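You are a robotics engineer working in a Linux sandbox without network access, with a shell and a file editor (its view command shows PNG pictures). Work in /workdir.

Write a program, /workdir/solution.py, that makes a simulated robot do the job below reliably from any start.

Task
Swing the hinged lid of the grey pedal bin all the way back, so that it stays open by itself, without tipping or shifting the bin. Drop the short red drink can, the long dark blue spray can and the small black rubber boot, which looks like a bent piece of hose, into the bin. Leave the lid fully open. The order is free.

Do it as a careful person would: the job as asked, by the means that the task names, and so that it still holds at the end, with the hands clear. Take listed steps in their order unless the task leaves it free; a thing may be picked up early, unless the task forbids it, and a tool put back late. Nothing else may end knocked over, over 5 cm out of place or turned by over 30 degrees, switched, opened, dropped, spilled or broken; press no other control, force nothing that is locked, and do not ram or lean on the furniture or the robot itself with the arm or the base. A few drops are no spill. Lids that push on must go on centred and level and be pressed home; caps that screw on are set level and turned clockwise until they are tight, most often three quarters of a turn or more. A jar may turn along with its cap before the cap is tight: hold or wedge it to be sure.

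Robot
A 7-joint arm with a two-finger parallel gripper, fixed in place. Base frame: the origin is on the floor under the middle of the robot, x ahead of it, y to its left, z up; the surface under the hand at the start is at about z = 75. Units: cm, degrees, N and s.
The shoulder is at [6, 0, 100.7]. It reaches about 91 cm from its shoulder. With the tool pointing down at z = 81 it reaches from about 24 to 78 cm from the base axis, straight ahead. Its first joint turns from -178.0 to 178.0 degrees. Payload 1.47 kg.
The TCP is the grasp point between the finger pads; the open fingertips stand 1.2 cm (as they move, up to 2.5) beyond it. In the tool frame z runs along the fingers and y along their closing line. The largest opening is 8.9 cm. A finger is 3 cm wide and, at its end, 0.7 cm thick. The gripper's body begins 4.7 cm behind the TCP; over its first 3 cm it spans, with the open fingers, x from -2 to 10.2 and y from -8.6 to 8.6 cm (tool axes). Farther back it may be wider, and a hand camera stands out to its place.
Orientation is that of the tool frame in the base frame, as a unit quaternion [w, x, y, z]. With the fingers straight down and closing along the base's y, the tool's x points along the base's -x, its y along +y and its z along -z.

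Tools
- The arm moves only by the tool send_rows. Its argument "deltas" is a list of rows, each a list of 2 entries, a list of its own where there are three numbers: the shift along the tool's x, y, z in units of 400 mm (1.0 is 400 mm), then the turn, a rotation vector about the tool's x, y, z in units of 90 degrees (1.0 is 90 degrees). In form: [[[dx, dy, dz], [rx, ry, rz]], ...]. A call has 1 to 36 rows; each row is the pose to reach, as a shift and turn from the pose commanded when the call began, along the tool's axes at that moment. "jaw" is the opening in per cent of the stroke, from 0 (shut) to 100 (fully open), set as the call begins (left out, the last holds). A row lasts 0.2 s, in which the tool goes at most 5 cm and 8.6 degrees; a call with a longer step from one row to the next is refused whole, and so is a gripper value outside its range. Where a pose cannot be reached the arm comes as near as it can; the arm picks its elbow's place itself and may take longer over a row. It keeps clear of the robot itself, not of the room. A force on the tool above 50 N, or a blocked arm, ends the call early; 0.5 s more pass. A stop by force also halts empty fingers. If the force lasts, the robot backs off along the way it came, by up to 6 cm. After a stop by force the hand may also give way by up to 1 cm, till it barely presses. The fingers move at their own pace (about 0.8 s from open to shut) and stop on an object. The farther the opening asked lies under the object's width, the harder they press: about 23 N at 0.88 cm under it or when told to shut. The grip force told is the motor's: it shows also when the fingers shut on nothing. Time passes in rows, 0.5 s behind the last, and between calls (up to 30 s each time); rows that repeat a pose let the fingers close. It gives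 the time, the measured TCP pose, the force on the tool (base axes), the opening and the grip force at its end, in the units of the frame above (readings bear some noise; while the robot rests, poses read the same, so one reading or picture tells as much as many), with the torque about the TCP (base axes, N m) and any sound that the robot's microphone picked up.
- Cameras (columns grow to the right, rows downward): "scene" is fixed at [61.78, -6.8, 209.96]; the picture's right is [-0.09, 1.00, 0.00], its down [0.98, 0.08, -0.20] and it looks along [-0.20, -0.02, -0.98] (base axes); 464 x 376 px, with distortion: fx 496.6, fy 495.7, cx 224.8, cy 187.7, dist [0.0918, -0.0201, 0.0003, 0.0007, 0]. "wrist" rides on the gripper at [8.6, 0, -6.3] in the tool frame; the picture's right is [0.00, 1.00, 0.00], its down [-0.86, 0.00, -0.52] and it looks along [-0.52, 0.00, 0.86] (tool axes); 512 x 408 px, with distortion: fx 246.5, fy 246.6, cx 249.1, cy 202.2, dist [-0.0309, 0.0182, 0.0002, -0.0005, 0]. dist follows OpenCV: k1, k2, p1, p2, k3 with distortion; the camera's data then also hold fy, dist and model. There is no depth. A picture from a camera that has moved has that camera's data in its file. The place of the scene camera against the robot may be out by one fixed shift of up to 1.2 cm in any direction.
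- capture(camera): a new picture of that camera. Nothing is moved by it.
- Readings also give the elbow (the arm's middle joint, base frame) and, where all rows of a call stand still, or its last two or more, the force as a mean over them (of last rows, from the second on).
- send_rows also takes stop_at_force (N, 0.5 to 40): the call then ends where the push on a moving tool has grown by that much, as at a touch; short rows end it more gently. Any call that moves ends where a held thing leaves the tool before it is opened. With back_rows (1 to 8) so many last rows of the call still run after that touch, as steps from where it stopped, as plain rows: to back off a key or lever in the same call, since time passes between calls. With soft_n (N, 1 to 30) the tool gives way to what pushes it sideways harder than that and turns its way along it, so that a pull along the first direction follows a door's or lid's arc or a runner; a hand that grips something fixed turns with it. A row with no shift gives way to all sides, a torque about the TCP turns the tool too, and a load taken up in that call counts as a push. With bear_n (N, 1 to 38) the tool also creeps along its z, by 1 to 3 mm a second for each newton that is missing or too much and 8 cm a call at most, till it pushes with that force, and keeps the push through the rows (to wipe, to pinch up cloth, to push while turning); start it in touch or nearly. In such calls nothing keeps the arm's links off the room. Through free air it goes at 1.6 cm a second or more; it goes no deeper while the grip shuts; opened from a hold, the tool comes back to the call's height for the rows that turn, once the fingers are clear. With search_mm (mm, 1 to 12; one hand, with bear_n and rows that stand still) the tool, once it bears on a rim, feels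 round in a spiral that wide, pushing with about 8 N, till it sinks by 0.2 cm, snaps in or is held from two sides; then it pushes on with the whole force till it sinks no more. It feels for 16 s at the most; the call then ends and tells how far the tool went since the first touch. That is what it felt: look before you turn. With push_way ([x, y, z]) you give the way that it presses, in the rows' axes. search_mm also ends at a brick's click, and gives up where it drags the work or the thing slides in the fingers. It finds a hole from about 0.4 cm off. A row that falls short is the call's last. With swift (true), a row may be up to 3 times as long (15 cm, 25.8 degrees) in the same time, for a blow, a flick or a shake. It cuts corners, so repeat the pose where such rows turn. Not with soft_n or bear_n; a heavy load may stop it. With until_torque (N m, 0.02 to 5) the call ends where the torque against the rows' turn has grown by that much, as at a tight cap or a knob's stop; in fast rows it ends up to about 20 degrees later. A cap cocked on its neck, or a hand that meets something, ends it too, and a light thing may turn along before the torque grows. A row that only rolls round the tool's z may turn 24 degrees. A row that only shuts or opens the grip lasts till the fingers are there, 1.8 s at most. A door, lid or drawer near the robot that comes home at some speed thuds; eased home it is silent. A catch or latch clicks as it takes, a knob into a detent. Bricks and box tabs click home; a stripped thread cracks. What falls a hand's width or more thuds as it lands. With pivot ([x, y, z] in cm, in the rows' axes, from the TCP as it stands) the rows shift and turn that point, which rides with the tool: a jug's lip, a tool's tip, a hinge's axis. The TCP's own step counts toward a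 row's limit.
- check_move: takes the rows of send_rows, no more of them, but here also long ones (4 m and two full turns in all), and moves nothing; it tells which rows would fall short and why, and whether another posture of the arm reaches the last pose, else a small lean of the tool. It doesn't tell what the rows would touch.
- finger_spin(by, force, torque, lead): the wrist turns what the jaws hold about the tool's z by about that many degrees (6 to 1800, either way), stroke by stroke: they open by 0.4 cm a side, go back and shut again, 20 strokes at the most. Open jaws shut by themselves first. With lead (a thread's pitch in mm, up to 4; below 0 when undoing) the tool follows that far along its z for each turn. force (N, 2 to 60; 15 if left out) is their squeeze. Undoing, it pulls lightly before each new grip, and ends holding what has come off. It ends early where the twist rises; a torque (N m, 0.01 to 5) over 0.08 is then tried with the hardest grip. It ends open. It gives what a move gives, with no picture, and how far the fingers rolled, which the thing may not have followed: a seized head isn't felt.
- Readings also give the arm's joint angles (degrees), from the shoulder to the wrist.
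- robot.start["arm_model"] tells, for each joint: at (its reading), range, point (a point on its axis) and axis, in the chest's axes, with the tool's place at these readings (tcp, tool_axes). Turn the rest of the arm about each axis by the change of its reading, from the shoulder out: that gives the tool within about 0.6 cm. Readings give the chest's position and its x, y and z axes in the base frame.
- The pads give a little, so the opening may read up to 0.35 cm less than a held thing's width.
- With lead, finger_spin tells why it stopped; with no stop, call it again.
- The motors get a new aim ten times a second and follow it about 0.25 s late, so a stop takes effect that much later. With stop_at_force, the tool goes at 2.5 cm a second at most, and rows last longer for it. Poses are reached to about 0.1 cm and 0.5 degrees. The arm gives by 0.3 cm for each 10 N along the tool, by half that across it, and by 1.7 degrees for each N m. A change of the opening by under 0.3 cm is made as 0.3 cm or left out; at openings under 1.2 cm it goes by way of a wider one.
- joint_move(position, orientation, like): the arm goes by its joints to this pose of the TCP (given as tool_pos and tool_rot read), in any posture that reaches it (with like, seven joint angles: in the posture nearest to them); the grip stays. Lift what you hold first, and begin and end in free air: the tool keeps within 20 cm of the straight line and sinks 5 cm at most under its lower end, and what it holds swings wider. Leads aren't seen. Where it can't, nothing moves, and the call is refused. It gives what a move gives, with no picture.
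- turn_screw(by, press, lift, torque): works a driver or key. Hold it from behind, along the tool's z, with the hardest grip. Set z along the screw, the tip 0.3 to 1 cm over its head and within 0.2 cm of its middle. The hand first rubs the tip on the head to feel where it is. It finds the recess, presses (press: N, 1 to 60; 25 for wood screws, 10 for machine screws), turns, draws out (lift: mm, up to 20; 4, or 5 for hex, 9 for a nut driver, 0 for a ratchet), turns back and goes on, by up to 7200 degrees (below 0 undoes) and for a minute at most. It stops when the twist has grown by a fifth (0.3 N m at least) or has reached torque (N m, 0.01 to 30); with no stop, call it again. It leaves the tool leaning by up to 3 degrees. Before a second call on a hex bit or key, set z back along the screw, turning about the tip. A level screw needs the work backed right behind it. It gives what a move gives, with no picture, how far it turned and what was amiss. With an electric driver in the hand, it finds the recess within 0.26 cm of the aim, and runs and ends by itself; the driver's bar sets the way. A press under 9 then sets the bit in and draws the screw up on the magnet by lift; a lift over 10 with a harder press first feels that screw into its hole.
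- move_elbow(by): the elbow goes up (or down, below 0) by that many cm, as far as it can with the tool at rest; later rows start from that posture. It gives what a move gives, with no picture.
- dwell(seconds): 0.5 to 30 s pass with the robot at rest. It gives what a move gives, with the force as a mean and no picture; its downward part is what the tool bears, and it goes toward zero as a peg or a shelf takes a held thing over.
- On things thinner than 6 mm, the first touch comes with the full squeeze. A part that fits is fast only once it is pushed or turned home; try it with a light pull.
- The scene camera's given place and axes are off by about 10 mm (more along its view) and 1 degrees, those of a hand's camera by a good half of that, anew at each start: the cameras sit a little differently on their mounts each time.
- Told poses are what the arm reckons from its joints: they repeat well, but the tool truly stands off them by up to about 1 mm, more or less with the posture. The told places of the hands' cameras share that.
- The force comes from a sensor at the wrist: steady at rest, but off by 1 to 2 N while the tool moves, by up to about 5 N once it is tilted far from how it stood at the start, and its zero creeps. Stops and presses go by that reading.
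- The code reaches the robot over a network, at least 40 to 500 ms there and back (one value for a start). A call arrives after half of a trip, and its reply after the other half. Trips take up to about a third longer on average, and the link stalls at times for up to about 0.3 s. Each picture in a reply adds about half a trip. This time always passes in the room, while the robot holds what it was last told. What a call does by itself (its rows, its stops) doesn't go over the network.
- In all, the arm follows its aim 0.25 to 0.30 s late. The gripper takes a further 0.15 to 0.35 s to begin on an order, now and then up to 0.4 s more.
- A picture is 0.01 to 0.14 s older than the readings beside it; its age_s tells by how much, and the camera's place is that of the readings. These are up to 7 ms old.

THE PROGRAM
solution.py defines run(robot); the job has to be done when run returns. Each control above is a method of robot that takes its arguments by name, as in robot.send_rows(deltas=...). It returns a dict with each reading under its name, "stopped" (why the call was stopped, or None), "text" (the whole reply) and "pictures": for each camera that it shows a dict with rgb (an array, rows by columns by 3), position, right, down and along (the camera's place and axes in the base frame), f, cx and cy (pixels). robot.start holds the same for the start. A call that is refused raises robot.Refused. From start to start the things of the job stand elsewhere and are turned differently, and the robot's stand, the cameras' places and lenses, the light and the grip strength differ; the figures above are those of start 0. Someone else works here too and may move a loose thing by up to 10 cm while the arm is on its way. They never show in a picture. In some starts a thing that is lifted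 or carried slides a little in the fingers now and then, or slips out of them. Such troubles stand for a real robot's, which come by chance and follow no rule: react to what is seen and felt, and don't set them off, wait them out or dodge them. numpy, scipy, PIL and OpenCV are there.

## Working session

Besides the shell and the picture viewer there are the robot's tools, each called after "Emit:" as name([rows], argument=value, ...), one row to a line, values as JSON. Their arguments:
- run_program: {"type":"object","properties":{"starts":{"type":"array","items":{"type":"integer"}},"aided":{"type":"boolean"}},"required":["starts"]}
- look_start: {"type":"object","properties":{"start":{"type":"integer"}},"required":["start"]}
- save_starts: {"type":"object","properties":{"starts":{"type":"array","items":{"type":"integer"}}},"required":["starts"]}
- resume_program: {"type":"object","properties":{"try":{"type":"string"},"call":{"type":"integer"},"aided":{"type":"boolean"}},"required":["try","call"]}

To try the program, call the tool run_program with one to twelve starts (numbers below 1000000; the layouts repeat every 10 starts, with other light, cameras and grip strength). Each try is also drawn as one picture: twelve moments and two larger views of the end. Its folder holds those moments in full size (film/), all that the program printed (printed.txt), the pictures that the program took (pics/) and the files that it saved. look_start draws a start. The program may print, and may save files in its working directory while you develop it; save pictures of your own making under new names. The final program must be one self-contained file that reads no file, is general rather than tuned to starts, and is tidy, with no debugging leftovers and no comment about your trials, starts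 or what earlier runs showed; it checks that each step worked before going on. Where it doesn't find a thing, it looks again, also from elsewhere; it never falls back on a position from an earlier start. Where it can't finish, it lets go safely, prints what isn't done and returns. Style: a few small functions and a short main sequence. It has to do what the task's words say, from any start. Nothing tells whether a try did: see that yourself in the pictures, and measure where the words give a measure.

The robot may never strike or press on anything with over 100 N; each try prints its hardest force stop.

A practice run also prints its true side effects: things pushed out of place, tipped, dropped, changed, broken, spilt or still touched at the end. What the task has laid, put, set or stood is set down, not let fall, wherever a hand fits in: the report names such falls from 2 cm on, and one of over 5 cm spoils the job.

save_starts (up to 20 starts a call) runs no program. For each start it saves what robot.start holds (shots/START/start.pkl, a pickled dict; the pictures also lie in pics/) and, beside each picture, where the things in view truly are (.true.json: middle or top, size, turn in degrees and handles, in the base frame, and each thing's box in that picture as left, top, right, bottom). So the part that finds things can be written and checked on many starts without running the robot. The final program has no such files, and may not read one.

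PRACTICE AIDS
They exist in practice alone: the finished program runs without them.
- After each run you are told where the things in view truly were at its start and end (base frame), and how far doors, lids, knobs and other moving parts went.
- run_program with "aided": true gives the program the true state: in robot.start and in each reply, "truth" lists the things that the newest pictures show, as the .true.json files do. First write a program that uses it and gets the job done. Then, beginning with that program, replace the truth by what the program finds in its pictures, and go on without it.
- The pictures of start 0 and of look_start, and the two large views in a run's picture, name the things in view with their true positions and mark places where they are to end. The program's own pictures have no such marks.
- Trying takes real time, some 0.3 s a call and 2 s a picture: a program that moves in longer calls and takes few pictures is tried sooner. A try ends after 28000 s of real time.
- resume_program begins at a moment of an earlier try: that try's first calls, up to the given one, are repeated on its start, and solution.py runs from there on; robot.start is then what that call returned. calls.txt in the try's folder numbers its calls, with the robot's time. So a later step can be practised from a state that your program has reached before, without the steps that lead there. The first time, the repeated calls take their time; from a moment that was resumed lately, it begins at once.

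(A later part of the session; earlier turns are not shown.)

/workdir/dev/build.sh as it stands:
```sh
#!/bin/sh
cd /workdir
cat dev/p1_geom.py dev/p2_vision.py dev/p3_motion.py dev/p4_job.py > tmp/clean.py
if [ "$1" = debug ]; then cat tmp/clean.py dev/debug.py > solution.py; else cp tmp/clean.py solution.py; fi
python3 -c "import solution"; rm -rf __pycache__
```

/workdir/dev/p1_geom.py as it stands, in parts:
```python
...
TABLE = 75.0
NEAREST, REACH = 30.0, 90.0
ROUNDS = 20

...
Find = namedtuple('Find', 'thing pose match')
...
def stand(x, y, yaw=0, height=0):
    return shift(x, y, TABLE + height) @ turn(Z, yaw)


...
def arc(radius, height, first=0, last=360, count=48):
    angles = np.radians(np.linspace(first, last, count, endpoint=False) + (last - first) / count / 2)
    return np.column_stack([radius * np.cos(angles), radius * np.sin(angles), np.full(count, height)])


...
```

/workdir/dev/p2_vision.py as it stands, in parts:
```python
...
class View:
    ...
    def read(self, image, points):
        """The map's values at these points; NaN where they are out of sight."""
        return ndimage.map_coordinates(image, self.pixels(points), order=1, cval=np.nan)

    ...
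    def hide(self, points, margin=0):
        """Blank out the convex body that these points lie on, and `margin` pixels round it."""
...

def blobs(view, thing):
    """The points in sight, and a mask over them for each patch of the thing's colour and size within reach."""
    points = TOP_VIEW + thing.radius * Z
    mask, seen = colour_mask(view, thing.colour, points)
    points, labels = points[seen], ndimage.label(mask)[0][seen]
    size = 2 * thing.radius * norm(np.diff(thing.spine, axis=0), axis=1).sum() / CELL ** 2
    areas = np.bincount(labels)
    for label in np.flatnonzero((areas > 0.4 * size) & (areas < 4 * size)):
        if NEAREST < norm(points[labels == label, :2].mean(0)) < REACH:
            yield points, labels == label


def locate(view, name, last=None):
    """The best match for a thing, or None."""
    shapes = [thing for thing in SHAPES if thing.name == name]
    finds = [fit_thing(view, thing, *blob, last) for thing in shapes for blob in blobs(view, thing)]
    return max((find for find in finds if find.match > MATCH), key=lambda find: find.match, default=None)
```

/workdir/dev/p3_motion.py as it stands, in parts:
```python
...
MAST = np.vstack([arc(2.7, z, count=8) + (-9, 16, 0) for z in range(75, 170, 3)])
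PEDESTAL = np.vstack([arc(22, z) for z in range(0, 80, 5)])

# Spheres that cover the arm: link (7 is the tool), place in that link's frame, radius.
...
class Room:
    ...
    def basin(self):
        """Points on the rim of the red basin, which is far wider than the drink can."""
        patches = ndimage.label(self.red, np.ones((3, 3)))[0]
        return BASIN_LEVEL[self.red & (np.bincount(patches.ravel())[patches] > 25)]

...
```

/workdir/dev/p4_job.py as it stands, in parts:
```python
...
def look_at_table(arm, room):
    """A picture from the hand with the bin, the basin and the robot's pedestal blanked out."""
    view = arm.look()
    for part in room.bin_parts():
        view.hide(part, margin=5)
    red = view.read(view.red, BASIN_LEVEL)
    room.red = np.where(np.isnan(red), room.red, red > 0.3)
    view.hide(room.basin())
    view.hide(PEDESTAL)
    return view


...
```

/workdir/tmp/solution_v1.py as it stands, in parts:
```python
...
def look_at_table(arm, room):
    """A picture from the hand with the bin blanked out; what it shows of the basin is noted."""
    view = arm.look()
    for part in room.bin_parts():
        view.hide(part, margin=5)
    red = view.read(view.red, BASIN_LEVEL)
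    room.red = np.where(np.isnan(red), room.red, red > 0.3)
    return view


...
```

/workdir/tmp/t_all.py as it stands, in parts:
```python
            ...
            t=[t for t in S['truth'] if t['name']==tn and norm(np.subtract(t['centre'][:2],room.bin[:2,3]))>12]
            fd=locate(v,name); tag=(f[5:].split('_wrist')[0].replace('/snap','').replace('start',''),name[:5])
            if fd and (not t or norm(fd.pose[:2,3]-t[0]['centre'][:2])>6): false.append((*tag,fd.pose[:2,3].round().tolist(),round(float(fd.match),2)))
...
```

```bash
cd /workdir && python3 - <<'EOF'
def sub(p,*pairs):
    s=open(p).read()
    for a,b in pairs:
        assert s.count(a)==1,(p,a,s.count(a))
        s=s.replace(a,b)
    open(p,'w').write(s)
sub('dev/p3_motion.py',("PEDESTAL = np.vstack([arc(22, z) for z in range(0, 80, 5)])\n",""))
sub('dev/p4_job.py',
('''    """A picture from the hand with the bin, the basin and the robot's pedestal blanked out."""
''','''    """A picture from the hand with the bin blanked out; what it shows of the basin is noted."""
'''),
('''    view.hide(room.basin())
    view.hide(PEDESTAL)
''',''))
sub('dev/p1_geom.py',("NEAREST, REACH = 30.0, 90.0\n","PEDESTAL, REACH = 18.0, 90.0\n"))
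sub('dev/p2_vision.py',
("def blobs(view, thing):","def blobs(view, thing, nearest):"),
("        if NEAREST < norm(","        if nearest < norm("),
('''    """The best match for a thing, or None."""
''','''    """The best match for a thing, or None. A first search passes over what is in line with the robot's pedestal."""
    nearest = PEDESTAL if last else np.interp(TABLE, [0, view.eye[2]], [PEDESTAL, norm(view.eye[:2])])
'''),
("for blob in blobs(view, thing)]","for blob in blobs(view, thing, nearest)]"))
s=open('tmp/t_all.py').read()
s=s.replace("            fd=locate(v,name);","            low=v.eye[2]<106\n            if low and not t: continue\n            fd=locate(v,name,Find(None,stand(*t[0]['centre'][:2]),1) if low else None);")
open('tmp/t_all.py','w').write(s)
EOF
dev/build.sh debug
export OMP_NUM_THREADS=1 OPENBLAS_NUM_THREADS=1
(timeout 570 python3 tmp/t_all.py 170 runs/022_start* > tmp/f1.txt & timeout 570 python3 tmp/t_all.py 30 runs/015_start* runs/021_start* runs/013_start3[346] runs/018_start34 > tmp/f2.txt; wait); cat tmp/f1.txt tmp/f2.txt
```

```text
584 snaps 190 true finds; false 6 [('022_88_25', 'boot', [33.0, 82.0], 0.71), ('022_88_50', 'boot', [33.0, 82.0], 0.72), ('022_88_85', 'boot', [32.0, 82.0], 0.63), ('022_88_92', 'boot', [32.0, 81.0], 0.59), ('022_88_108', 'boot', [32.0, 82.0], 0.62), ('022_88_131', 'boot', [32.0, 82.0], 0.72)]
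missed though in full sight 0 []
403 snaps 509 true finds; false 0 []
missed though in full sight 0 []
```

```bash
cd /workdir && dev/build.sh debug && cat >> solution.py <<'EOF'
_lg, _seen = let_go, set()
def let_go(arm, room):
    _lg(arm, room); return False
EOF
```

```text
(no output)
```

Emit:
run_program(starts=[80,83,94,96,98,99], aided=true)

```text
start 80: the program ran to its end; ended at 316 s after 188 calls; force stops 0; side effects: none; picture: runs/023_start80/film.png
truly, at the start (base frame, cm): pedal bin lid middle [59.9, -25.0, 111.3], turned to -0.0 degrees (shut 0.0, open 94.0); drink can middle [41.4, 12.1, 78.2], turned 74.0 degrees; bent boot middle [53.3, 11.2, 76.4], turned 128.0 degrees; spray can middle [65.7, 19.2, 77.8], turned 73.0 degrees
truly, at the end (base frame, cm): pedal bin lid middle [74.8, -25.0, 122.4], turned to 94.0 degrees (shut 0.0, open 94.0); drink can middle [66.6, -20.9, 80.6], turned -56.0 degrees; waste bin top [60.0, -25.0, 77.4], turned -90.0 degrees; bent boot middle [59.2, -28.6, 78.8], turned -119.0 degrees; spray can middle [64.3, -22.6, 89.9], turned 79.0 degrees
truly, parts that move: pedal bin lid turns from 0 (shut) to 94 (open) degrees: -0 at the start, -0 to 94 on the way, 94 at the end; pedal turns from 0 (shut) to 6 (open) degrees: -0 at the start, -0 to -0 on the way, -0 at the end

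start 83: the program ran to its end; ended at 918 s after 606 calls; force stops 0; side effects: none; picture: runs/023_start83/film.png
truly, at the start (base frame, cm): pedal bin lid middle [54.9, -25.0, 111.3], turned to -0.0 degrees (shut 0.0, open 94.0); drink can middle [46.9, 4.8, 78.2], turned -8.0 degrees; bent boot middle [42.6, 25.6, 76.4], turned 153.0 degrees; spray can middle [71.0, 5.7, 77.8], turned 178.0 degrees
truly, at the end (base frame, cm): pedal bin lid middle [69.8, -25.0, 122.4], turned to 94.0 degrees (shut 0.0, open 94.0); drink can middle [59.1, -19.5, 80.5], turned -8.0 degrees; waste bin top [55.0, -25.0, 77.4], turned -90.0 degrees; bent boot middle [49.0, -30.3, 82.2], turned 161.0 degrees; spray can middle [52.1, -24.0, 87.7], turned 69.0 degrees; pedal bin middle [55.0, -25.0, 92.2], turned -90.0 degrees; pedal middle [40.0, -25.0, 78.9], turned to -0.0 degrees (shut 0.0, open 6.0)
truly, parts that move: pedal bin lid turns from 0 (shut) to 94 (open) degrees: -0 at the start, -0 to 94 on the way, 94 at the end; pedal turns from 0 (shut) to 6 (open) degrees: -0 at the start, -0 to -0 on the way, -0 at the end
Trouble with the boot: it is back on the table.
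Trouble with the spray can: it has moved.
Trouble with the boot: the arm cannot get there freely.
Trouble with the boot: not found on the table.
Trouble with the boot: not found on the table.
Trouble with the boot: the arm cannot get there freely.
Trouble with the boot: the arm cannot get there freely.
Trouble with the boot: the arm cannot get there freely.
Trouble with the boot: the arm cannot get there freely.
Trouble with the boot: the arm cannot get there freely.
Trouble with the boot: the arm cannot get there freely.
Trouble with the boot: not found on the table.
Trouble with the boot: the arm cannot get there freely.
Trouble with the boot: not found on the table.
Trouble with the boot: not found on the table.
Trouble with the boot: not found on the table.
Trouble with the boot: the arm cannot get there freely.
Not done: boot

start 94: the program ran to its end; ended at 359 s after 213 calls; force stops 0; side effects: none; picture: runs/023_start94/film.png
truly, at the start (base frame, cm): pedal bin lid middle [28.2, -56.5, 111.3], turned to -0.0 degrees (shut 0.0, open 94.0); drink can middle [44.8, -25.6, 78.2], turned -111.0 degrees; bent boot middle [63.1, -20.9, 76.4], turned 111.0 degrees; spray can middle [58.1, -57.2, 77.8], turned 136.0 degrees
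truly, at the end (base frame, cm): pedal bin lid middle [38.7, -67.0, 122.4], turned to 94.0 degrees (shut 0.0, open 94.0); drink can middle [28.5, -64.3, 80.5], turned -89.0 degrees; waste bin top [28.3, -56.6, 77.4], turned -135.0 degrees; bent boot middle [31.4, -50.3, 81.2], turned -135.0 degrees; spray can middle [28.3, -57.1, 80.2], turned 15.0 degrees
truly, parts that move: pedal bin lid turns from 0 (shut) to 94 (open) degrees: -0 at the start, -0 to 94 on the way, 94 at the end; pedal turns from 0 (shut) to 6 (open) degrees: -0 at the start, -0 to -0 on the way, -0 at the end

start 96: the program ran to its end; ended at 314 s after 189 calls; force stops 0; side effects: none; picture: runs/023_start96/film.png
truly, at the start (base frame, cm): pedal bin lid middle [59.9, -15.0, 111.3], turned to -0.0 degrees (shut 0.0, open 94.0); drink can middle [57.4, 13.2, 78.2], turned 36.0 degrees; bent boot middle [65.5, 41.4, 76.4], turned -178.0 degrees; spray can middle [80.0, 10.3, 77.8], turned -148.0 degrees
truly, at the end (base frame, cm): pedal bin lid middle [74.8, -15.0, 122.4], turned to 94.0 degrees (shut 0.0, open 94.0); drink can middle [67.6, -15.9, 80.6], turned -1.0 degrees; waste bin top [60.0, -15.0, 77.4], turned -90.0 degrees; bent boot middle [50.9, -14.3, 82.8], turned -91.0 degrees; spray can middle [58.8, -15.6, 80.2], turned 122.0 degrees
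truly, parts that move: pedal bin lid turns from 0 (shut) to 94 (open) degrees: -0 at the start, -0 to 94 on the way, 94 at the end; pedal turns from 0 (shut) to 6 (open) degrees: -0 at the start, -0 to -0 on the way, -0 at the end

start 98: the program ran to its end; ended at 310 s after 184 calls; force stops 0; side effects: none; picture: runs/023_start98/film.png
truly, at the start (base frame, cm): pedal bin lid middle [56.5, 21.1, 111.3], turned to -0.0 degrees (shut 0.0, open 94.0); drink can middle [31.1, 23.6, 78.2], turned -104.0 degrees; bent boot middle [18.6, 38.2, 76.4], turned -72.0 degrees; spray can middle [25.7, 54.7, 77.8], turned -52.0 degrees
truly, at the end (base frame, cm): pedal bin lid middle [67.0, 31.7, 122.4], turned to 94.0 degrees (shut 0.0, open 94.0); drink can middle [58.1, 28.5, 80.6], turned -179.0 degrees; waste bin top [56.6, 21.2, 77.4], turned -45.0 degrees; bent boot middle [50.1, 18.5, 80.8], turned 21.0 degrees; spray can middle [57.8, 24.7, 88.3], turned -157.0 degrees
truly, parts that move: pedal bin lid turns from 0 (shut) to 94 (open) degrees: -0 at the start, -0 to 94 on the way, 94 at the end; pedal turns from 0 (shut) to 6 (open) degrees: -0 at the start, -0 to -0 on the way, -0 at the end

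start 99: the program ran to its end; ended at 365 s after 188 calls; force stops 0; side effects: none; picture: runs/023_start99/film.png
truly, at the start (base frame, cm): pedal bin lid middle [60.0, 24.7, 111.3], turned to -0.0 degrees (shut 0.0, open 94.0); drink can middle [44.8, 38.0, 78.2], turned 71.0 degrees; bent boot middle [27.9, 55.7, 76.4], turned -82.0 degrees; spray can middle [62.2, 51.9, 77.8], turned 41.0 degrees
truly, at the end (base frame, cm): pedal bin lid middle [70.6, 35.2, 122.4], turned to 94.0 degrees (shut 0.0, open 94.0); drink can middle [65.8, 19.5, 80.6], turned 47.0 degrees; waste bin top [60.1, 24.7, 77.4], turned -45.0 degrees; bent boot middle [66.2, 27.3, 78.8], turned 2.0 degrees; spray can middle [58.8, 27.0, 82.0], turned 28.0 degrees
truly, parts that move: pedal bin lid turns from 0 (shut) to 94 (open) degrees: -0 at the start, -0 to 94 on the way, 94 at the end; pedal turns from 0 (shut) to 6 (open) degrees: -0 at the start, -0 to -0 on the way, -0 at the end
```

```bash
cd /workdir && grep "locate.*'boot'.*shape" runs/023_start83/log.txt | sed 's/array//; s/  */ /g' | cut -c1-90 | sed -n '5,12p'; grep -B2 "locate.*'boot'.*shape" runs/023_start83/log.txt | grep cap | awk '{printf "%s ", $2}'
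```

```text
 locate 0.3s ('boot', (([ 41.84, 24.08, 76.5 , 143.33]), 0.84, 'shape', 2))
 locate 0.2s ('boot', (([ 41.25, 24.09, 76.5 , 141.67]), 0.82, 'shape', 2))
 locate 0.4s ('boot', (([ 41.33, 24.18, 76.5 , 140. ]), 0.83, 'shape', 2))
 locate 0.4s ('boot', (([ 41.68, 23.92, 76.5 , 141.67]), 0.82, 'shape', 2))
 locate 0.2s ('boot', (([ 78.39, 39.97, 76.5 , 110. ]), 0.87, 'shape', 3))
 locate 0.1s ('boot', (([ 84.72, -27.69, 76.5 , 163.33]), 0.77, 'shape', 3))
 locate 0.1s ('boot', (([ 77.94, 40.77, 76.5 , 113.33]), 0.9, 'shape', 3))
 locate 0.2s ('boot', (([ 84.91, -27.75, 76.5 , 165. ]), 0.84, 'shape', 3))
5 8 9 10 13 19 20 21 27 41 80 90 97 107 114 121 137 174 
```

```bash
cd /workdir && ls && ls dev runs | head -80 && cat dev/build.sh && wc -l dev/*.py
```

```text
dev
pics
runs
shots
solution.py
start0
tmp
dev:
base.py
build.sh
debug.py
e1.py
e2.py
e3.py
p1_geom.py
p2_vision.py
p3_motion.py
p4_job.py
resume34.py
sheet.py
show.sh
tlib.py
vis0.py

runs:
002_start0
003_start0
004_start13
004_start4
004_start6
004_start9
009_start0
010_start0
011_start1
011_start10
011_start2
011_start3
011_start4
011_start5
011_start6
011_start7
011_start8
011_start9
012_start20
012_start21
012_start22
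012_start23
012_start24
012_start25
012_start26
012_start27
012_start28
012_start29
013_start30
013_start31
013_start32
013_start33
013_start34
013_start35
013_start36
013_start37
013_start38
013_start39
013_start40
013_start41
014_start30
014_start34
014_start42
014_start43
014_start44
014_start45
014_start46
014_start47
014_start48
014_start49
015_start34
015_start50
015_start51
015_start52
015_start53
015_start54
015_start55
015_start56
015_start57
015_start58
015_start59
015_start64
#!/bin/sh
cd /workdir
cat dev/p1_geom.py dev/p2_vision.py dev/p3_motion.py dev/p4_job.py > tmp/clean.py
if [ "$1" = debug ]; then cat tmp/clean.py dev/debug.py > solution.py; else cp tmp/clean.py solution.py; fi
python3 -c "import solution"; rm -rf __pycache__
   84 dev/base.py
   58 dev/debug.py
   21 dev/e1.py
   40 dev/e2.py
   38 dev/e3.py
   92 dev/p1_geom.py
  170 dev/p2_vision.py
  155 dev/p3_motion.py
  335 dev/p4_job.py
    6 dev/resume34.py
   10 dev/sheet.py
   10 dev/tlib.py
   44 dev/vis0.py
 1063 total
```

```bash
cd /workdir && cat dev/p1_geom.py dev/p2_vision.py
```

```text
"""Swing the pedal bin's lid open and drop the drink can, the spray can and the boot into the bin.

Units are cm, degrees and N. Poses are 4 x 4 matrices in the base frame; most helpers take stacks of them.
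"""
from collections import deque, namedtuple
from contextlib import suppress

import cv2
import numpy as np
from numpy.linalg import inv, norm
from scipy import ndimage
from scipy.spatial import KDTree
from scipy.spatial.transform import Rotation

X, Y, Z = np.eye(3)
TABLE = 75.0
PEDESTAL, REACH = 18.0, 90.0
ROUNDS = 20

# The bin's frame stands on the table under its middle, with x pointing from the lid's tab to the hinge.
RIM, MOUTH, OUTER = 34.7, 11.5, 12.4
HINGE, TAB, WIDE_OPEN = (12.5, 0, 34.9), 25.7, 94.0

# A thing at rest is a tube round a spine. It is gripped across one of its sites (x, y, yaw), or turned by a skew.
Thing = namedtuple('Thing', 'name colour radius spine sites skews')
SHAPES = (Thing('drink can', 'red', 3.25, [(-2.4, 0, 0), (2.4, 0, 0)], [(0, 0, 0)], [0, 90]),
          Thing('drink can', 'red', 3.25, [(0, 0, -2.4), (0, 0, 2.4)], [(0, 0, 0)], [0, -30, 30, -60, 60, 90]),
          Thing('boot', 'black', 1.5, [(-4.6, -3, 0), (-2.6, -0.8, 0), (0, 0, 0), (2.6, -0.8, 0), (4.6, -3, 0)],
                [(0, 0, 0), (-2.9, -1.1, 36), (2.9, -1.1, -36)], [0, -20, 20, -40, 40]),
          Thing('boot', 'black', 1.5, [(-4.8, 0, 0), (0, 0, 0), (2.6, 0, 1.3), (4.2, 0, 4)],
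                [(0, 0, 0), (-2.4, 0, 0), (2, 0, 0)], [0, -20, 20, -40, 40]),
          Thing('spray can', 'blue', 2.8, [(-10, 0, 0), (10, 0, 0)], [(0, 0, 0), (-5, 0, 0), (5, 0, 0)], [0]))
Find = namedtuple('Find', 'thing pose match')
Held = namedtuple('Held', 'thing pose path')


class Trouble(Exception):
    """A step did not work."""


# ---------------------------------------------------------------- geometry

def shift(x=0, y=0, z=0):
    offset = np.stack(np.broadcast_arrays(x, y, z), -1)
    pose = np.tile(np.eye(4), offset.shape[:-1] + (1, 1))
    pose[..., :3, 3] = offset
    return pose


def turn(axis, angle):
    pose = shift(np.zeros(np.shape(angle)))
    turns = Rotation.from_rotvec(np.outer(angle, axis), degrees=True)
    pose[..., :3, :3] = turns.as_matrix().reshape(pose[..., :3, :3].shape)
    return pose


def stand(x, y, yaw=0, height=0):
    return shift(x, y, TABLE + height) @ turn(Z, yaw)


def aim(pitch):
    """The tool pointing along x, dipped by `pitch`, with its camera on top."""
    return turn(Y, pitch) @ np.array([[0, 0, 1, 0], [0, -1, 0, 0], [1, 0, 0, 0], [0, 0, 0, 1]])


def apply(pose, points):
    return np.asarray(points) @ np.swapaxes(pose[..., :3, :3], -1, -2) + pose[..., None, :3, 3]


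def twist(pose):
    """The rotation vector of a pose."""
    return Rotation.from_matrix(pose[..., :3, :3]).as_rotvec(degrees=True)


def arc(radius, height, first=0, last=360, count=48):
    angles = np.radians(np.linspace(first, last, count, endpoint=False) + (last - first) / count / 2)
    return np.column_stack([radius * np.cos(angles), radius * np.sin(angles), np.full(count, height)])


def grid(*axes):
    return np.stack(np.meshgrid(*axes, indexing='ij'), -1)


def search(score, guess, span, step):
    """Coarse-to-fine grid search for the parameters of the highest score."""
    for _ in range(3):
        trials = grid(*[g + np.arange(-s, s + d / 2, d) for g, s, d in zip(guess, span, step)]).reshape(-1, len(span))
        scores = score(*trials.T)
        guess, span, step = trials[scores.argmax()], np.minimum(span, np.multiply(step, 2 / 3)), np.divide(step, 3)
    return guess, scores.max()


# ---------------------------------------------------------------- seeing

def edge(start, end, outward, count=8):
    """Pairs of points just inside and just outside a straight edge."""
    line = np.linspace(start, end, count)
    return np.array([line - outward, line + outward])


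def mirrored(*edges):
    half = np.concatenate(edges, 1)
    return np.concatenate([half, half * [1, -1, 1]], 1)


# Outlines as pairs of points. The first of each pair is darker; for the lid it is less warm in colour.
FINGER_EDGES = mirrored(edge((1.5, 5.27, -2.4), (1.5, 5.18, 0.9), 0.06 * Y, 12),
                        edge((1.5, 4.65, 1.07), (1.5, 5.1, 1.07), 0.07 * Z, 6),
                        edge((1.2, 4.45, 1), (-1.1, 4.45, 1), 0.1 * Z, 12),
                        edge((-1.26, 4.45, 0.8), (-1.4, 4.45, -2.2), -0.15 * X, 12))
FINGER_BOX = grid([-1.9, 1.9], [4.1, 6, 8, 10, 13], [-4.5, -2, 1.4]).reshape(-1, 3)
LID_EDGES = np.array([arc(OUTER - 0.6, RIM + 1.2), arc(OUTER + 0.6, RIM + 1.2)])
LID_FACE = np.vstack([arc(radius, RIM + 2, count=2 * radius) for radius in (3, 6, 9)])
BIN_FLOOR = np.vstack([arc(radius, 4, count=6 * radius) for radius in range(1, 11)])
MOUTH_EDGES = np.array([arc(MOUTH - 0.25, RIM), arc(MOUTH + 0.25, RIM)])
PEDAL_EDGES = mirrored(edge((-17.4, 0.3, 3.8), (-17.4, 3.8, 3.8), -0.5 * X, 6),
                       edge((-13.3, 4.7, 3.8), (-16.7, 4.7, 3.8), 0.5 * Y, 6))
BAND_EDGES = mirrored(*[np.array([arc(12.3, z + d, 118, 156, 12), arc(12.3, z - d, 118, 156, 12)])
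                        for z, d in ((RIM, -0.25), (RIM - 0.87, 0.25))])
CELL, MATCH, WIDEST = 0.4, 0.53, 1.6
TOP_VIEW = grid(np.arange(-40, REACH + 15, CELL), np.arange(-REACH - 15, REACH + 15, CELL), [TABLE])[:, :, 0]
BASIN_LEVEL = TOP_VIEW[::5, ::5] + 11 * Z


class View:
    """A picture as maps of lightness, redness and warmth, to be read at places in the room."""

    def __init__(self, picture, tool, offset=0, grey=0):
        self.lens, self.tool = picture, tool
        self.axes = np.column_stack([picture[name] for name in ('right', 'down', 'along')])
        self.eye = picture['position'] + tool[:3, :3] @ (offset + np.zeros(3))
        self.colours = np.log(cv2.GaussianBlur(np.float32(picture['rgb']), (0, 0), 1) + 4.0) - grey
        r, g, b = np.moveaxis(self.colours, -1, 0)
        self.light, self.red, self.warm = (r + g + b) / 3, r - 1.5 * g + 0.5 * b, r - b

    def pixels(self, points):
        local = (points - self.eye) @ self.axes
        x, y = np.moveaxis(np.clip(local[..., :2] / np.maximum(local[..., 2:], 1e-3), -WIDEST, WIDEST), -1, 0)
        lens, rr = self.lens, x * x + y * y
        k1, k2, p1, p2, k3 = lens.get('dist', np.zeros(5))
        gain = 1 + rr * (k1 + rr * (k2 + rr * k3)) + 2 * (p1 * y + p2 * x)
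        return np.array([lens['cy'] + lens.get('fy', lens['f']) * (y * gain + p1 * rr),
                         lens['cx'] + lens['f'] * (x * gain + p2 * rr)])

    def read(self, image, points):
        """The map's values at these points; NaN where they are out of sight."""
        return ndimage.map_coordinates(image, self.pixels(points), order=1, cval=np.nan)

    def contrast(self, image, poses, edges, full=0.4):
        """How clearly an outline shows at each pose, from -1 to 1."""
        inside, outside = (self.read(image, apply(poses, side)) for side in edges)
        return np.nan_to_num(np.tanh((outside - inside) / full)).mean(-1)

    def hide(self, points, margin=0):
        """Blank out the convex body that these points lie on, and `margin` pixels round it."""
        local = (points - self.eye) @ self.axes
        points = points[np.abs(local[:, :2]).max(1) < WIDEST * local[:, 2]]
        if len(points):
            hull = cv2.convexHull(np.int32(self.pixels(points)[::-1].T))
            covered = cv2.fillConvexPoly(np.zeros(self.light.shape, np.uint8), hull, 1)
            for image in (self.colours, self.light, self.red, self.warm):
                image[cv2.dilate(covered, None, iterations=margin) > 0] = np.nan


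def camera_offset(views):
    """How far the hand's camera sits from its told place, going by the open fingers in its pictures."""
    def score(x, y, z):
        return sum(view.contrast(view.light, view.tool @ shift(-x, -y, -z), FINGER_EDGES) for view in views)
    return search(score, (0, 0, 0), (1.4, 1.2, 1.8), (0.1, 0.1, 0.15))[0]


def spot_lid(view):
    """The middle of the shut lid, a grey disc on a browner ground, or None."""
    def score(x, y):
        face = view.read(view.warm, apply(stand(x, y), LID_FACE))
        grey = np.mean(face < np.nanmedian(view.warm) - 0.06, axis=-1)
        return grey * view.contrast(view.warm, stand(x, y), LID_EDGES, 0.08)
    middle, best = search(score, (40, 0), (50, 85), (1, 1))
    return middle if best > 0.66 else None


def grey_of(view, x, y):
    """The colour that the grey lid has in this picture."""
    patch = apply(stand(x, y), LID_FACE)
    return np.nanmedian([view.read(view.colours[..., c], patch) for c in range(3)], axis=1)


def fit_bin(view, edges, guess, span):
    """The bin's pose near a guess, going by one of its outlines, and how clearly that shows."""
    def score(x, y, yaw):
        return view.contrast(view.light, guess @ shift(x, y) @ turn(Z, yaw), edges)
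    (x, y, yaw), clarity = search(score, (0, 0, 0), span, (0.3, 0.3, 3))
    return guess @ shift(x, y) @ turn(Z, yaw), clarity


def colour_mask(view, colour, points):
    """Which points of a top view have a thing's colour, and which are in sight."""
    light, red, warm = (view.read(image, points) for image in (view.light, view.red, view.warm))
    seen = np.isfinite(light)
    if colour == 'red':
        mask = red > 0.33
    elif colour == 'blue':
        mask = ndimage.binary_closing(warm < -0.04, iterations=2)
    else:
        glow = light + warm / 2
        brightest = ndimage.maximum_filter(np.where(seen, glow, -np.inf), 17)
        ground = ndimage.minimum_filter(np.where(seen, brightest, np.inf), 17)
        mask = (glow < ground - 0.5) & (warm > -0.04) & (warm < 0.55)
    return ndimage.binary_opening(mask), seen


def silhouette(thing, poses, eye, points):
    """For each pose of the thing, which of the lines of sight to these points meet its mantle."""
    rays = (points - eye) / norm(points - eye, axis=-1, keepdims=True)
    spine, hits = np.moveaxis(apply(poses, thing.spine) - eye, 1, 0), False
    for a, b in zip(spine, spine[1:]):
        length = norm(b[0] - a[0])
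        axis, middle = (b - a) / length, (a + b) / 2
        slope, start = axis @ rays.T, np.sum(axis * middle, 1, keepdims=True)
        across, nearest = 1 - slope ** 2, middle @ rays.T - slope * start
        depth = nearest ** 2 - across * (np.sum(middle ** 2, 1, keepdims=True) - start ** 2 - thing.radius ** 2)
        along = slope * (nearest - np.sqrt(np.abs(depth))) / (across + 1e-9) - start
        hits = hits | ((depth > 0) & (np.abs(along) < length / 2 + 0.1))
    return hits


def fit_thing(view, thing, points, blob, last):
    """The pose in which the thing best covers a blob of its colour; poses far from its last one count for less."""
    middle, length = points[blob].mean(0), norm(thing.spine, axis=1).max()
    span = max(2, length // 2)
    near = blob | (norm(points - middle, axis=1) < length + thing.radius + span)
    points, blob = points[near], blob[near]

    def score(x, y, yaw):
        poses = stand(x, y, yaw, thing.radius)
        hits = silhouette(thing, poses, view.eye, points)
        doubt = norm((poses - last.pose)[:, :2, 3], axis=1) / 50 if last else 0
        return (hits & blob).sum(1) / (hits | blob).sum(1) - doubt
    (x, y, yaw), match = search(score, (*middle[:2], 0), (span, span, 180 if len(thing.spine) > 2 else 90), (1, 1, 15))
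    return Find(thing, stand(x, y, yaw, thing.radius), match)


def blobs(view, thing, nearest):
    """The points in sight, and a mask over them for each patch of the thing's colour and size within reach."""
    points = TOP_VIEW + thing.radius * Z
    mask, seen = colour_mask(view, thing.colour, points)
    points, labels = points[seen], ndimage.label(mask)[0][seen]
    size = 2 * thing.radius * norm(np.diff(thing.spine, axis=0), axis=1).sum() / CELL ** 2
    areas = np.bincount(labels)
    for label in np.flatnonzero((areas > 0.4 * size) & (areas < 4 * size)):
        if nearest < norm(points[labels == label, :2].mean(0)) < REACH:
            yield points, labels == label


def locate(view, name, last=None):
    """The best match for a thing, or None. A first search passes over what is in line with the robot's pedestal."""
    nearest = PEDESTAL if last else np.interp(TABLE, [0, view.eye[2]], [PEDESTAL, norm(view.eye[:2])])
    shapes = [thing for thing in SHAPES if thing.name == name]
    finds = [fit_thing(view, thing, *blob, last) for thing in shapes for blob in blobs(view, thing, nearest)]
    return max((find for find in finds if find.match > MATCH), key=lambda find: find.match, default=None)
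```

```bash
cd /workdir && cat dev/p3_motion.py
```

```text
# ---------------------------------------------------------------- planning

# Each joint's offset from the one before with the arm stretched upward, its axis and the range to plan in.
OFFSETS = [(6, 0, 100.7), (0, 0, 0), (0, 0, 29.3), (5.25, 0, 0), (-7.75, 0, 34.25), (0, 0, 0), (-7.6, 0, 9.7)]
AXES = np.array([Z, Y, Z, Y, Z, Y, Z])
LOWEST, HIGHEST = np.array([[-170, -110, -150, 36, -130, -90, -170], [170, 110, 150, 168, 130, 165, 170]])
SHOULDER, FLANGE = shift(*OFFSETS[0][:2]), shift(z=14.98) @ turn(Z, 180)
MAST = np.vstack([arc(2.7, z, count=8) + (-9, 16, 0) for z in range(75, 170, 3)])

# Spheres that cover the arm: link (7 is the tool), place in that link's frame, radius.
HALF_HAND = ((0, 2, -8.5, 4), (0, 6.5, -6.2, 2.3), (0, 5, -2, 1.7), (-0.8, 4.8, 0.5, 0.8), (0.8, 4.8, 0.5, 0.8))
BODY = np.array([(1, 0, 6.5, 10, 5.5), (1, 0, 0, 14, 5.5), (1, 0, 0, 21, 5.3), (2, 5.25, 1, 0, 5.5), (3, 0, -7, 0, 5.2),
                 (3, -6.25, -7, 7.7, 5.2), (3, -7.75, 0, 9.7, 5), (3, -7.75, 0, 14.7, 4.8), (4, 0, -0.5, -14.5, 4.6),
                 (4, 0, -6, -7.5, 4.2), (4, 0, -5.5, 0, 5), (5, 0, 1, 0, 5), (5, -7.6, 0, -0.5, 4.6),
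                 (5, -7.6, 0, 5.5, 4.3), (7, 0, 0, -14.2, 4.3), (7, 8.6, 0, -6.3, 2.5), (7, 5.4, 0, -9.2, 2)]
                + [(7, x, side * y, z, radius) for side in (-1, 1) for x, y, z, radius in HALF_HAND])
FINGERTIPS = np.array([(x, side * y, z) for x in (-1.5, 1.5) for side in (-1, 1)
                       for y, z in ((5.2, 1.2), (4, 2), (2.2, 2.5))])
RANDOM = np.random.default_rng(0)


def links(postures):
    """The frames of the seven links and of the tool."""
    frames = [np.eye(4)]
    for offset, axis, angle in zip(OFFSETS, AXES, np.moveaxis(postures, -1, 0)):
        frames.append(frames[-1] @ shift(*offset) @ turn(axis, angle))
    return np.stack(frames[1:] + [frames[-1] @ FLANGE], -3)


def solve(poses, postures, rounds):
    """Move each posture toward its pose with the least joint motion; also tells which ones get there."""
    for _ in range(rounds):
        frames = links(postures)
        tool, axes = frames[:, 7], np.einsum('njab,jb->nja', frames[:, :7, :3, :3], AXES)
        error = np.hstack([(poses - tool)[:, :3, 3] / 30, np.radians(twist(poses @ inv(tool)))])
        jacobian = np.dstack([np.cross(axes, (tool[:, None] - frames[:, :7])[..., :3, 3]) / 30, axes])
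        size = norm(error, axis=1, keepdims=True)
        step = error / np.maximum(1, size / 0.3)
        push = np.linalg.solve(jacobian.swapaxes(1, 2) @ jacobian + 1e-3 * np.eye(6), step[..., None])
        postures = np.clip(postures + np.degrees(jacobian @ push)[..., 0], LOWEST, HIGHEST)
    return postures, size[:, 0] < 0.003


def bearing(pose):
    """The direction from the shoulder to a pose."""
    x, y = np.moveaxis((pose - SHOULDER)[..., :2, 3], -1, 0)
    return np.degrees(np.arctan2(y, x))


def seeds(poses, swivel):
    """Rough postures for these poses, with the elbow swung aside by `swivel`."""
    postures = np.tile([0.0, -15, swivel, 100, 0, 60, 0], (len(poses), 1))
    postures[:, 0] = bearing(poses) - swivel
    postures[:, 6] = twist(inv(links(postures)[:, 7]) @ poses)[:, 2]
    return postures


def beads(thing, pose):
    """Closely spaced points along a thing's spine."""
    count = 2 + int(np.ptp(thing.spine)) // 4
    return apply(pose, np.linspace(thing.spine[:-1], thing.spine[1:], count).reshape(-1, 3))


class Room:
    """What is known of the surroundings, and how clear of them the arm stays."""

    def __init__(self):
        self.bin, self.lid, self.inside = None, 0, None
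        self.left = deque(dict.fromkeys(thing.name for thing in SHAPES))
        self.finds, self.tried, self.target, self.held = {}, [], 'lid', None
        self.red = np.zeros(BASIN_LEVEL.shape[:2], bool)

    def bin_parts(self):
        """Points on the bin's wall, on its pedal and on its lid."""
        if self.bin is None:
            return []
        wall = np.vstack([arc(radius, z) for radius in (MOUTH, OUTER) for z in np.linspace(0, RIM, 18)])
        lid = np.vstack([arc(radius, z) - HINGE[0] * X for radius in np.linspace(2, OUTER, 6) for z in (0, 3)])
        return [apply(self.bin, wall), apply(self.bin, PEDAL_EDGES[1]),
                apply(self.bin @ shift(*HINGE) @ turn(Y, self.lid), lid)]

    def basin(self):
        """Points on the rim of the red basin, which is far wider than the drink can."""
        patches = ndimage.label(self.red, np.ones((3, 3)))[0]
        return BASIN_LEVEL[self.red & (np.bincount(patches.ravel())[patches] > 25)]

    def obstacles(self):
        """Points on the robot's mast, the basin, the bin and the things that are not in turn."""
        parts = [MAST, self.basin()] + self.bin_parts()
        for thing, pose, _ in self.finds.values():
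            if thing.name != self.target:
                parts += [beads(thing, pose) + thing.radius * way for way in (X, -X, Y, -Y, Z)]
        return KDTree(np.vstack(parts))

    def gaps(self, postures, floor=TABLE + 2):
        """The free space round each sphere of the arm and of what it holds."""
        spheres = BODY
        if self.held:
            thing, pose, _ = self.held
            spheres = np.vstack([BODY, [(7, *bead, thing.radius + 0.5) for bead in beads(thing, pose)]])
        frames = links(postures)[..., spheres[:, 0].astype(int), :3, :]
        points = np.sum(frames[..., :3] * spheres[:, None, 1:4], -1) + frames[..., 3]
        distance = self.obstacles().query(points, distance_upper_bound=12)[0]
        return np.minimum(distance, points[..., 2] - floor) - spheres[:, 4]


def crowding(gaps, margin):
    return np.sum(np.maximum(margin - gaps, 0) ** 2, -1)


def plan(room, now, paths, penalties=0, least=0):
    """The best of several tool paths that the arm can follow with a gap of `least`, and the posture to begin it in."""
    starts = [np.tile(now, (len(paths), 1))] + [seeds(paths[:, 0], swivel) for swivel in (-60, -25, 0, 25, 60)]
    costs = np.tile(penalties + np.zeros(len(paths)), len(starts))
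    paths = np.tile(paths, (len(starts), 1, 1, 1))
    track = [solve(paths[:, 0], np.vstack(starts), 25)]
    for poses in paths.swapaxes(0, 1)[1:]:
        track.append(solve(poses, track[-1][0], 4))
    postures, reached = (np.stack(part, 1) for part in zip(*track))
    gaps = room.gaps(postures, TABLE - 3).min(1)
    spare = np.minimum(postures - LOWEST, HIGHEST - postures).min(1)
    costs += crowding(gaps, 4) + crowding(spare, 12) / 20
    costs += norm(postures[:, 0, 2::2], axis=1) / 60 + norm(postures[:, 0] - now, axis=1) / 40
    costs[~reached.all(1) | (gaps.min(1) < least)] = np.inf
    if np.isinf(costs.min()):
        raise Trouble('the arm cannot get there freely')
    return paths[costs.argmin()], postures[costs.argmin(), 0]


def route(room, start, goal):
    """The corners of a short and free way between two postures, found by narrowing down random detours."""
    def along(corners, count):
        legs = np.linspace(corners[..., :-1, :], corners[..., 1:, :], count, axis=-2)
        return np.concatenate(legs.swapaxes(0, -3), -2)

    def cost(ways):
        postures = along(ways, 12)
        places = links(postures)[..., 7, :3, 3]
        steps = norm(np.diff(places, axis=1), axis=-1) + norm(np.diff(postures, axis=1), axis=-1) / 4
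        return np.sum(steps * (1 + crowding(room.gaps(postures[:, 1:]), 6) / 4), 1)

    way = np.array([start, goal])
    gaps = room.gaps(along(way, 40))
    if np.all(gaps > np.minimum(gaps[[0, -1]].min(0) - 0.5, 5)):
        return way
    way = np.linspace(start, goal, 4)
    for spread in np.geomspace(30, 3, 10):
        ways = np.tile(way, (120, 1, 1))
        ways[:, 1:3] = np.clip(way[1:3] + spread * RANDOM.normal(size=(120, 2, 7)), LOWEST, HIGHEST)
        way = ways[cost(ways).argsort()[:8]].mean(0)
    if np.any(room.gaps(along(way, 30)) < np.minimum(gaps[[0, -1]].min(0) - 0.5, 1.5)):
        raise Trouble('found no free way')
    return way
```

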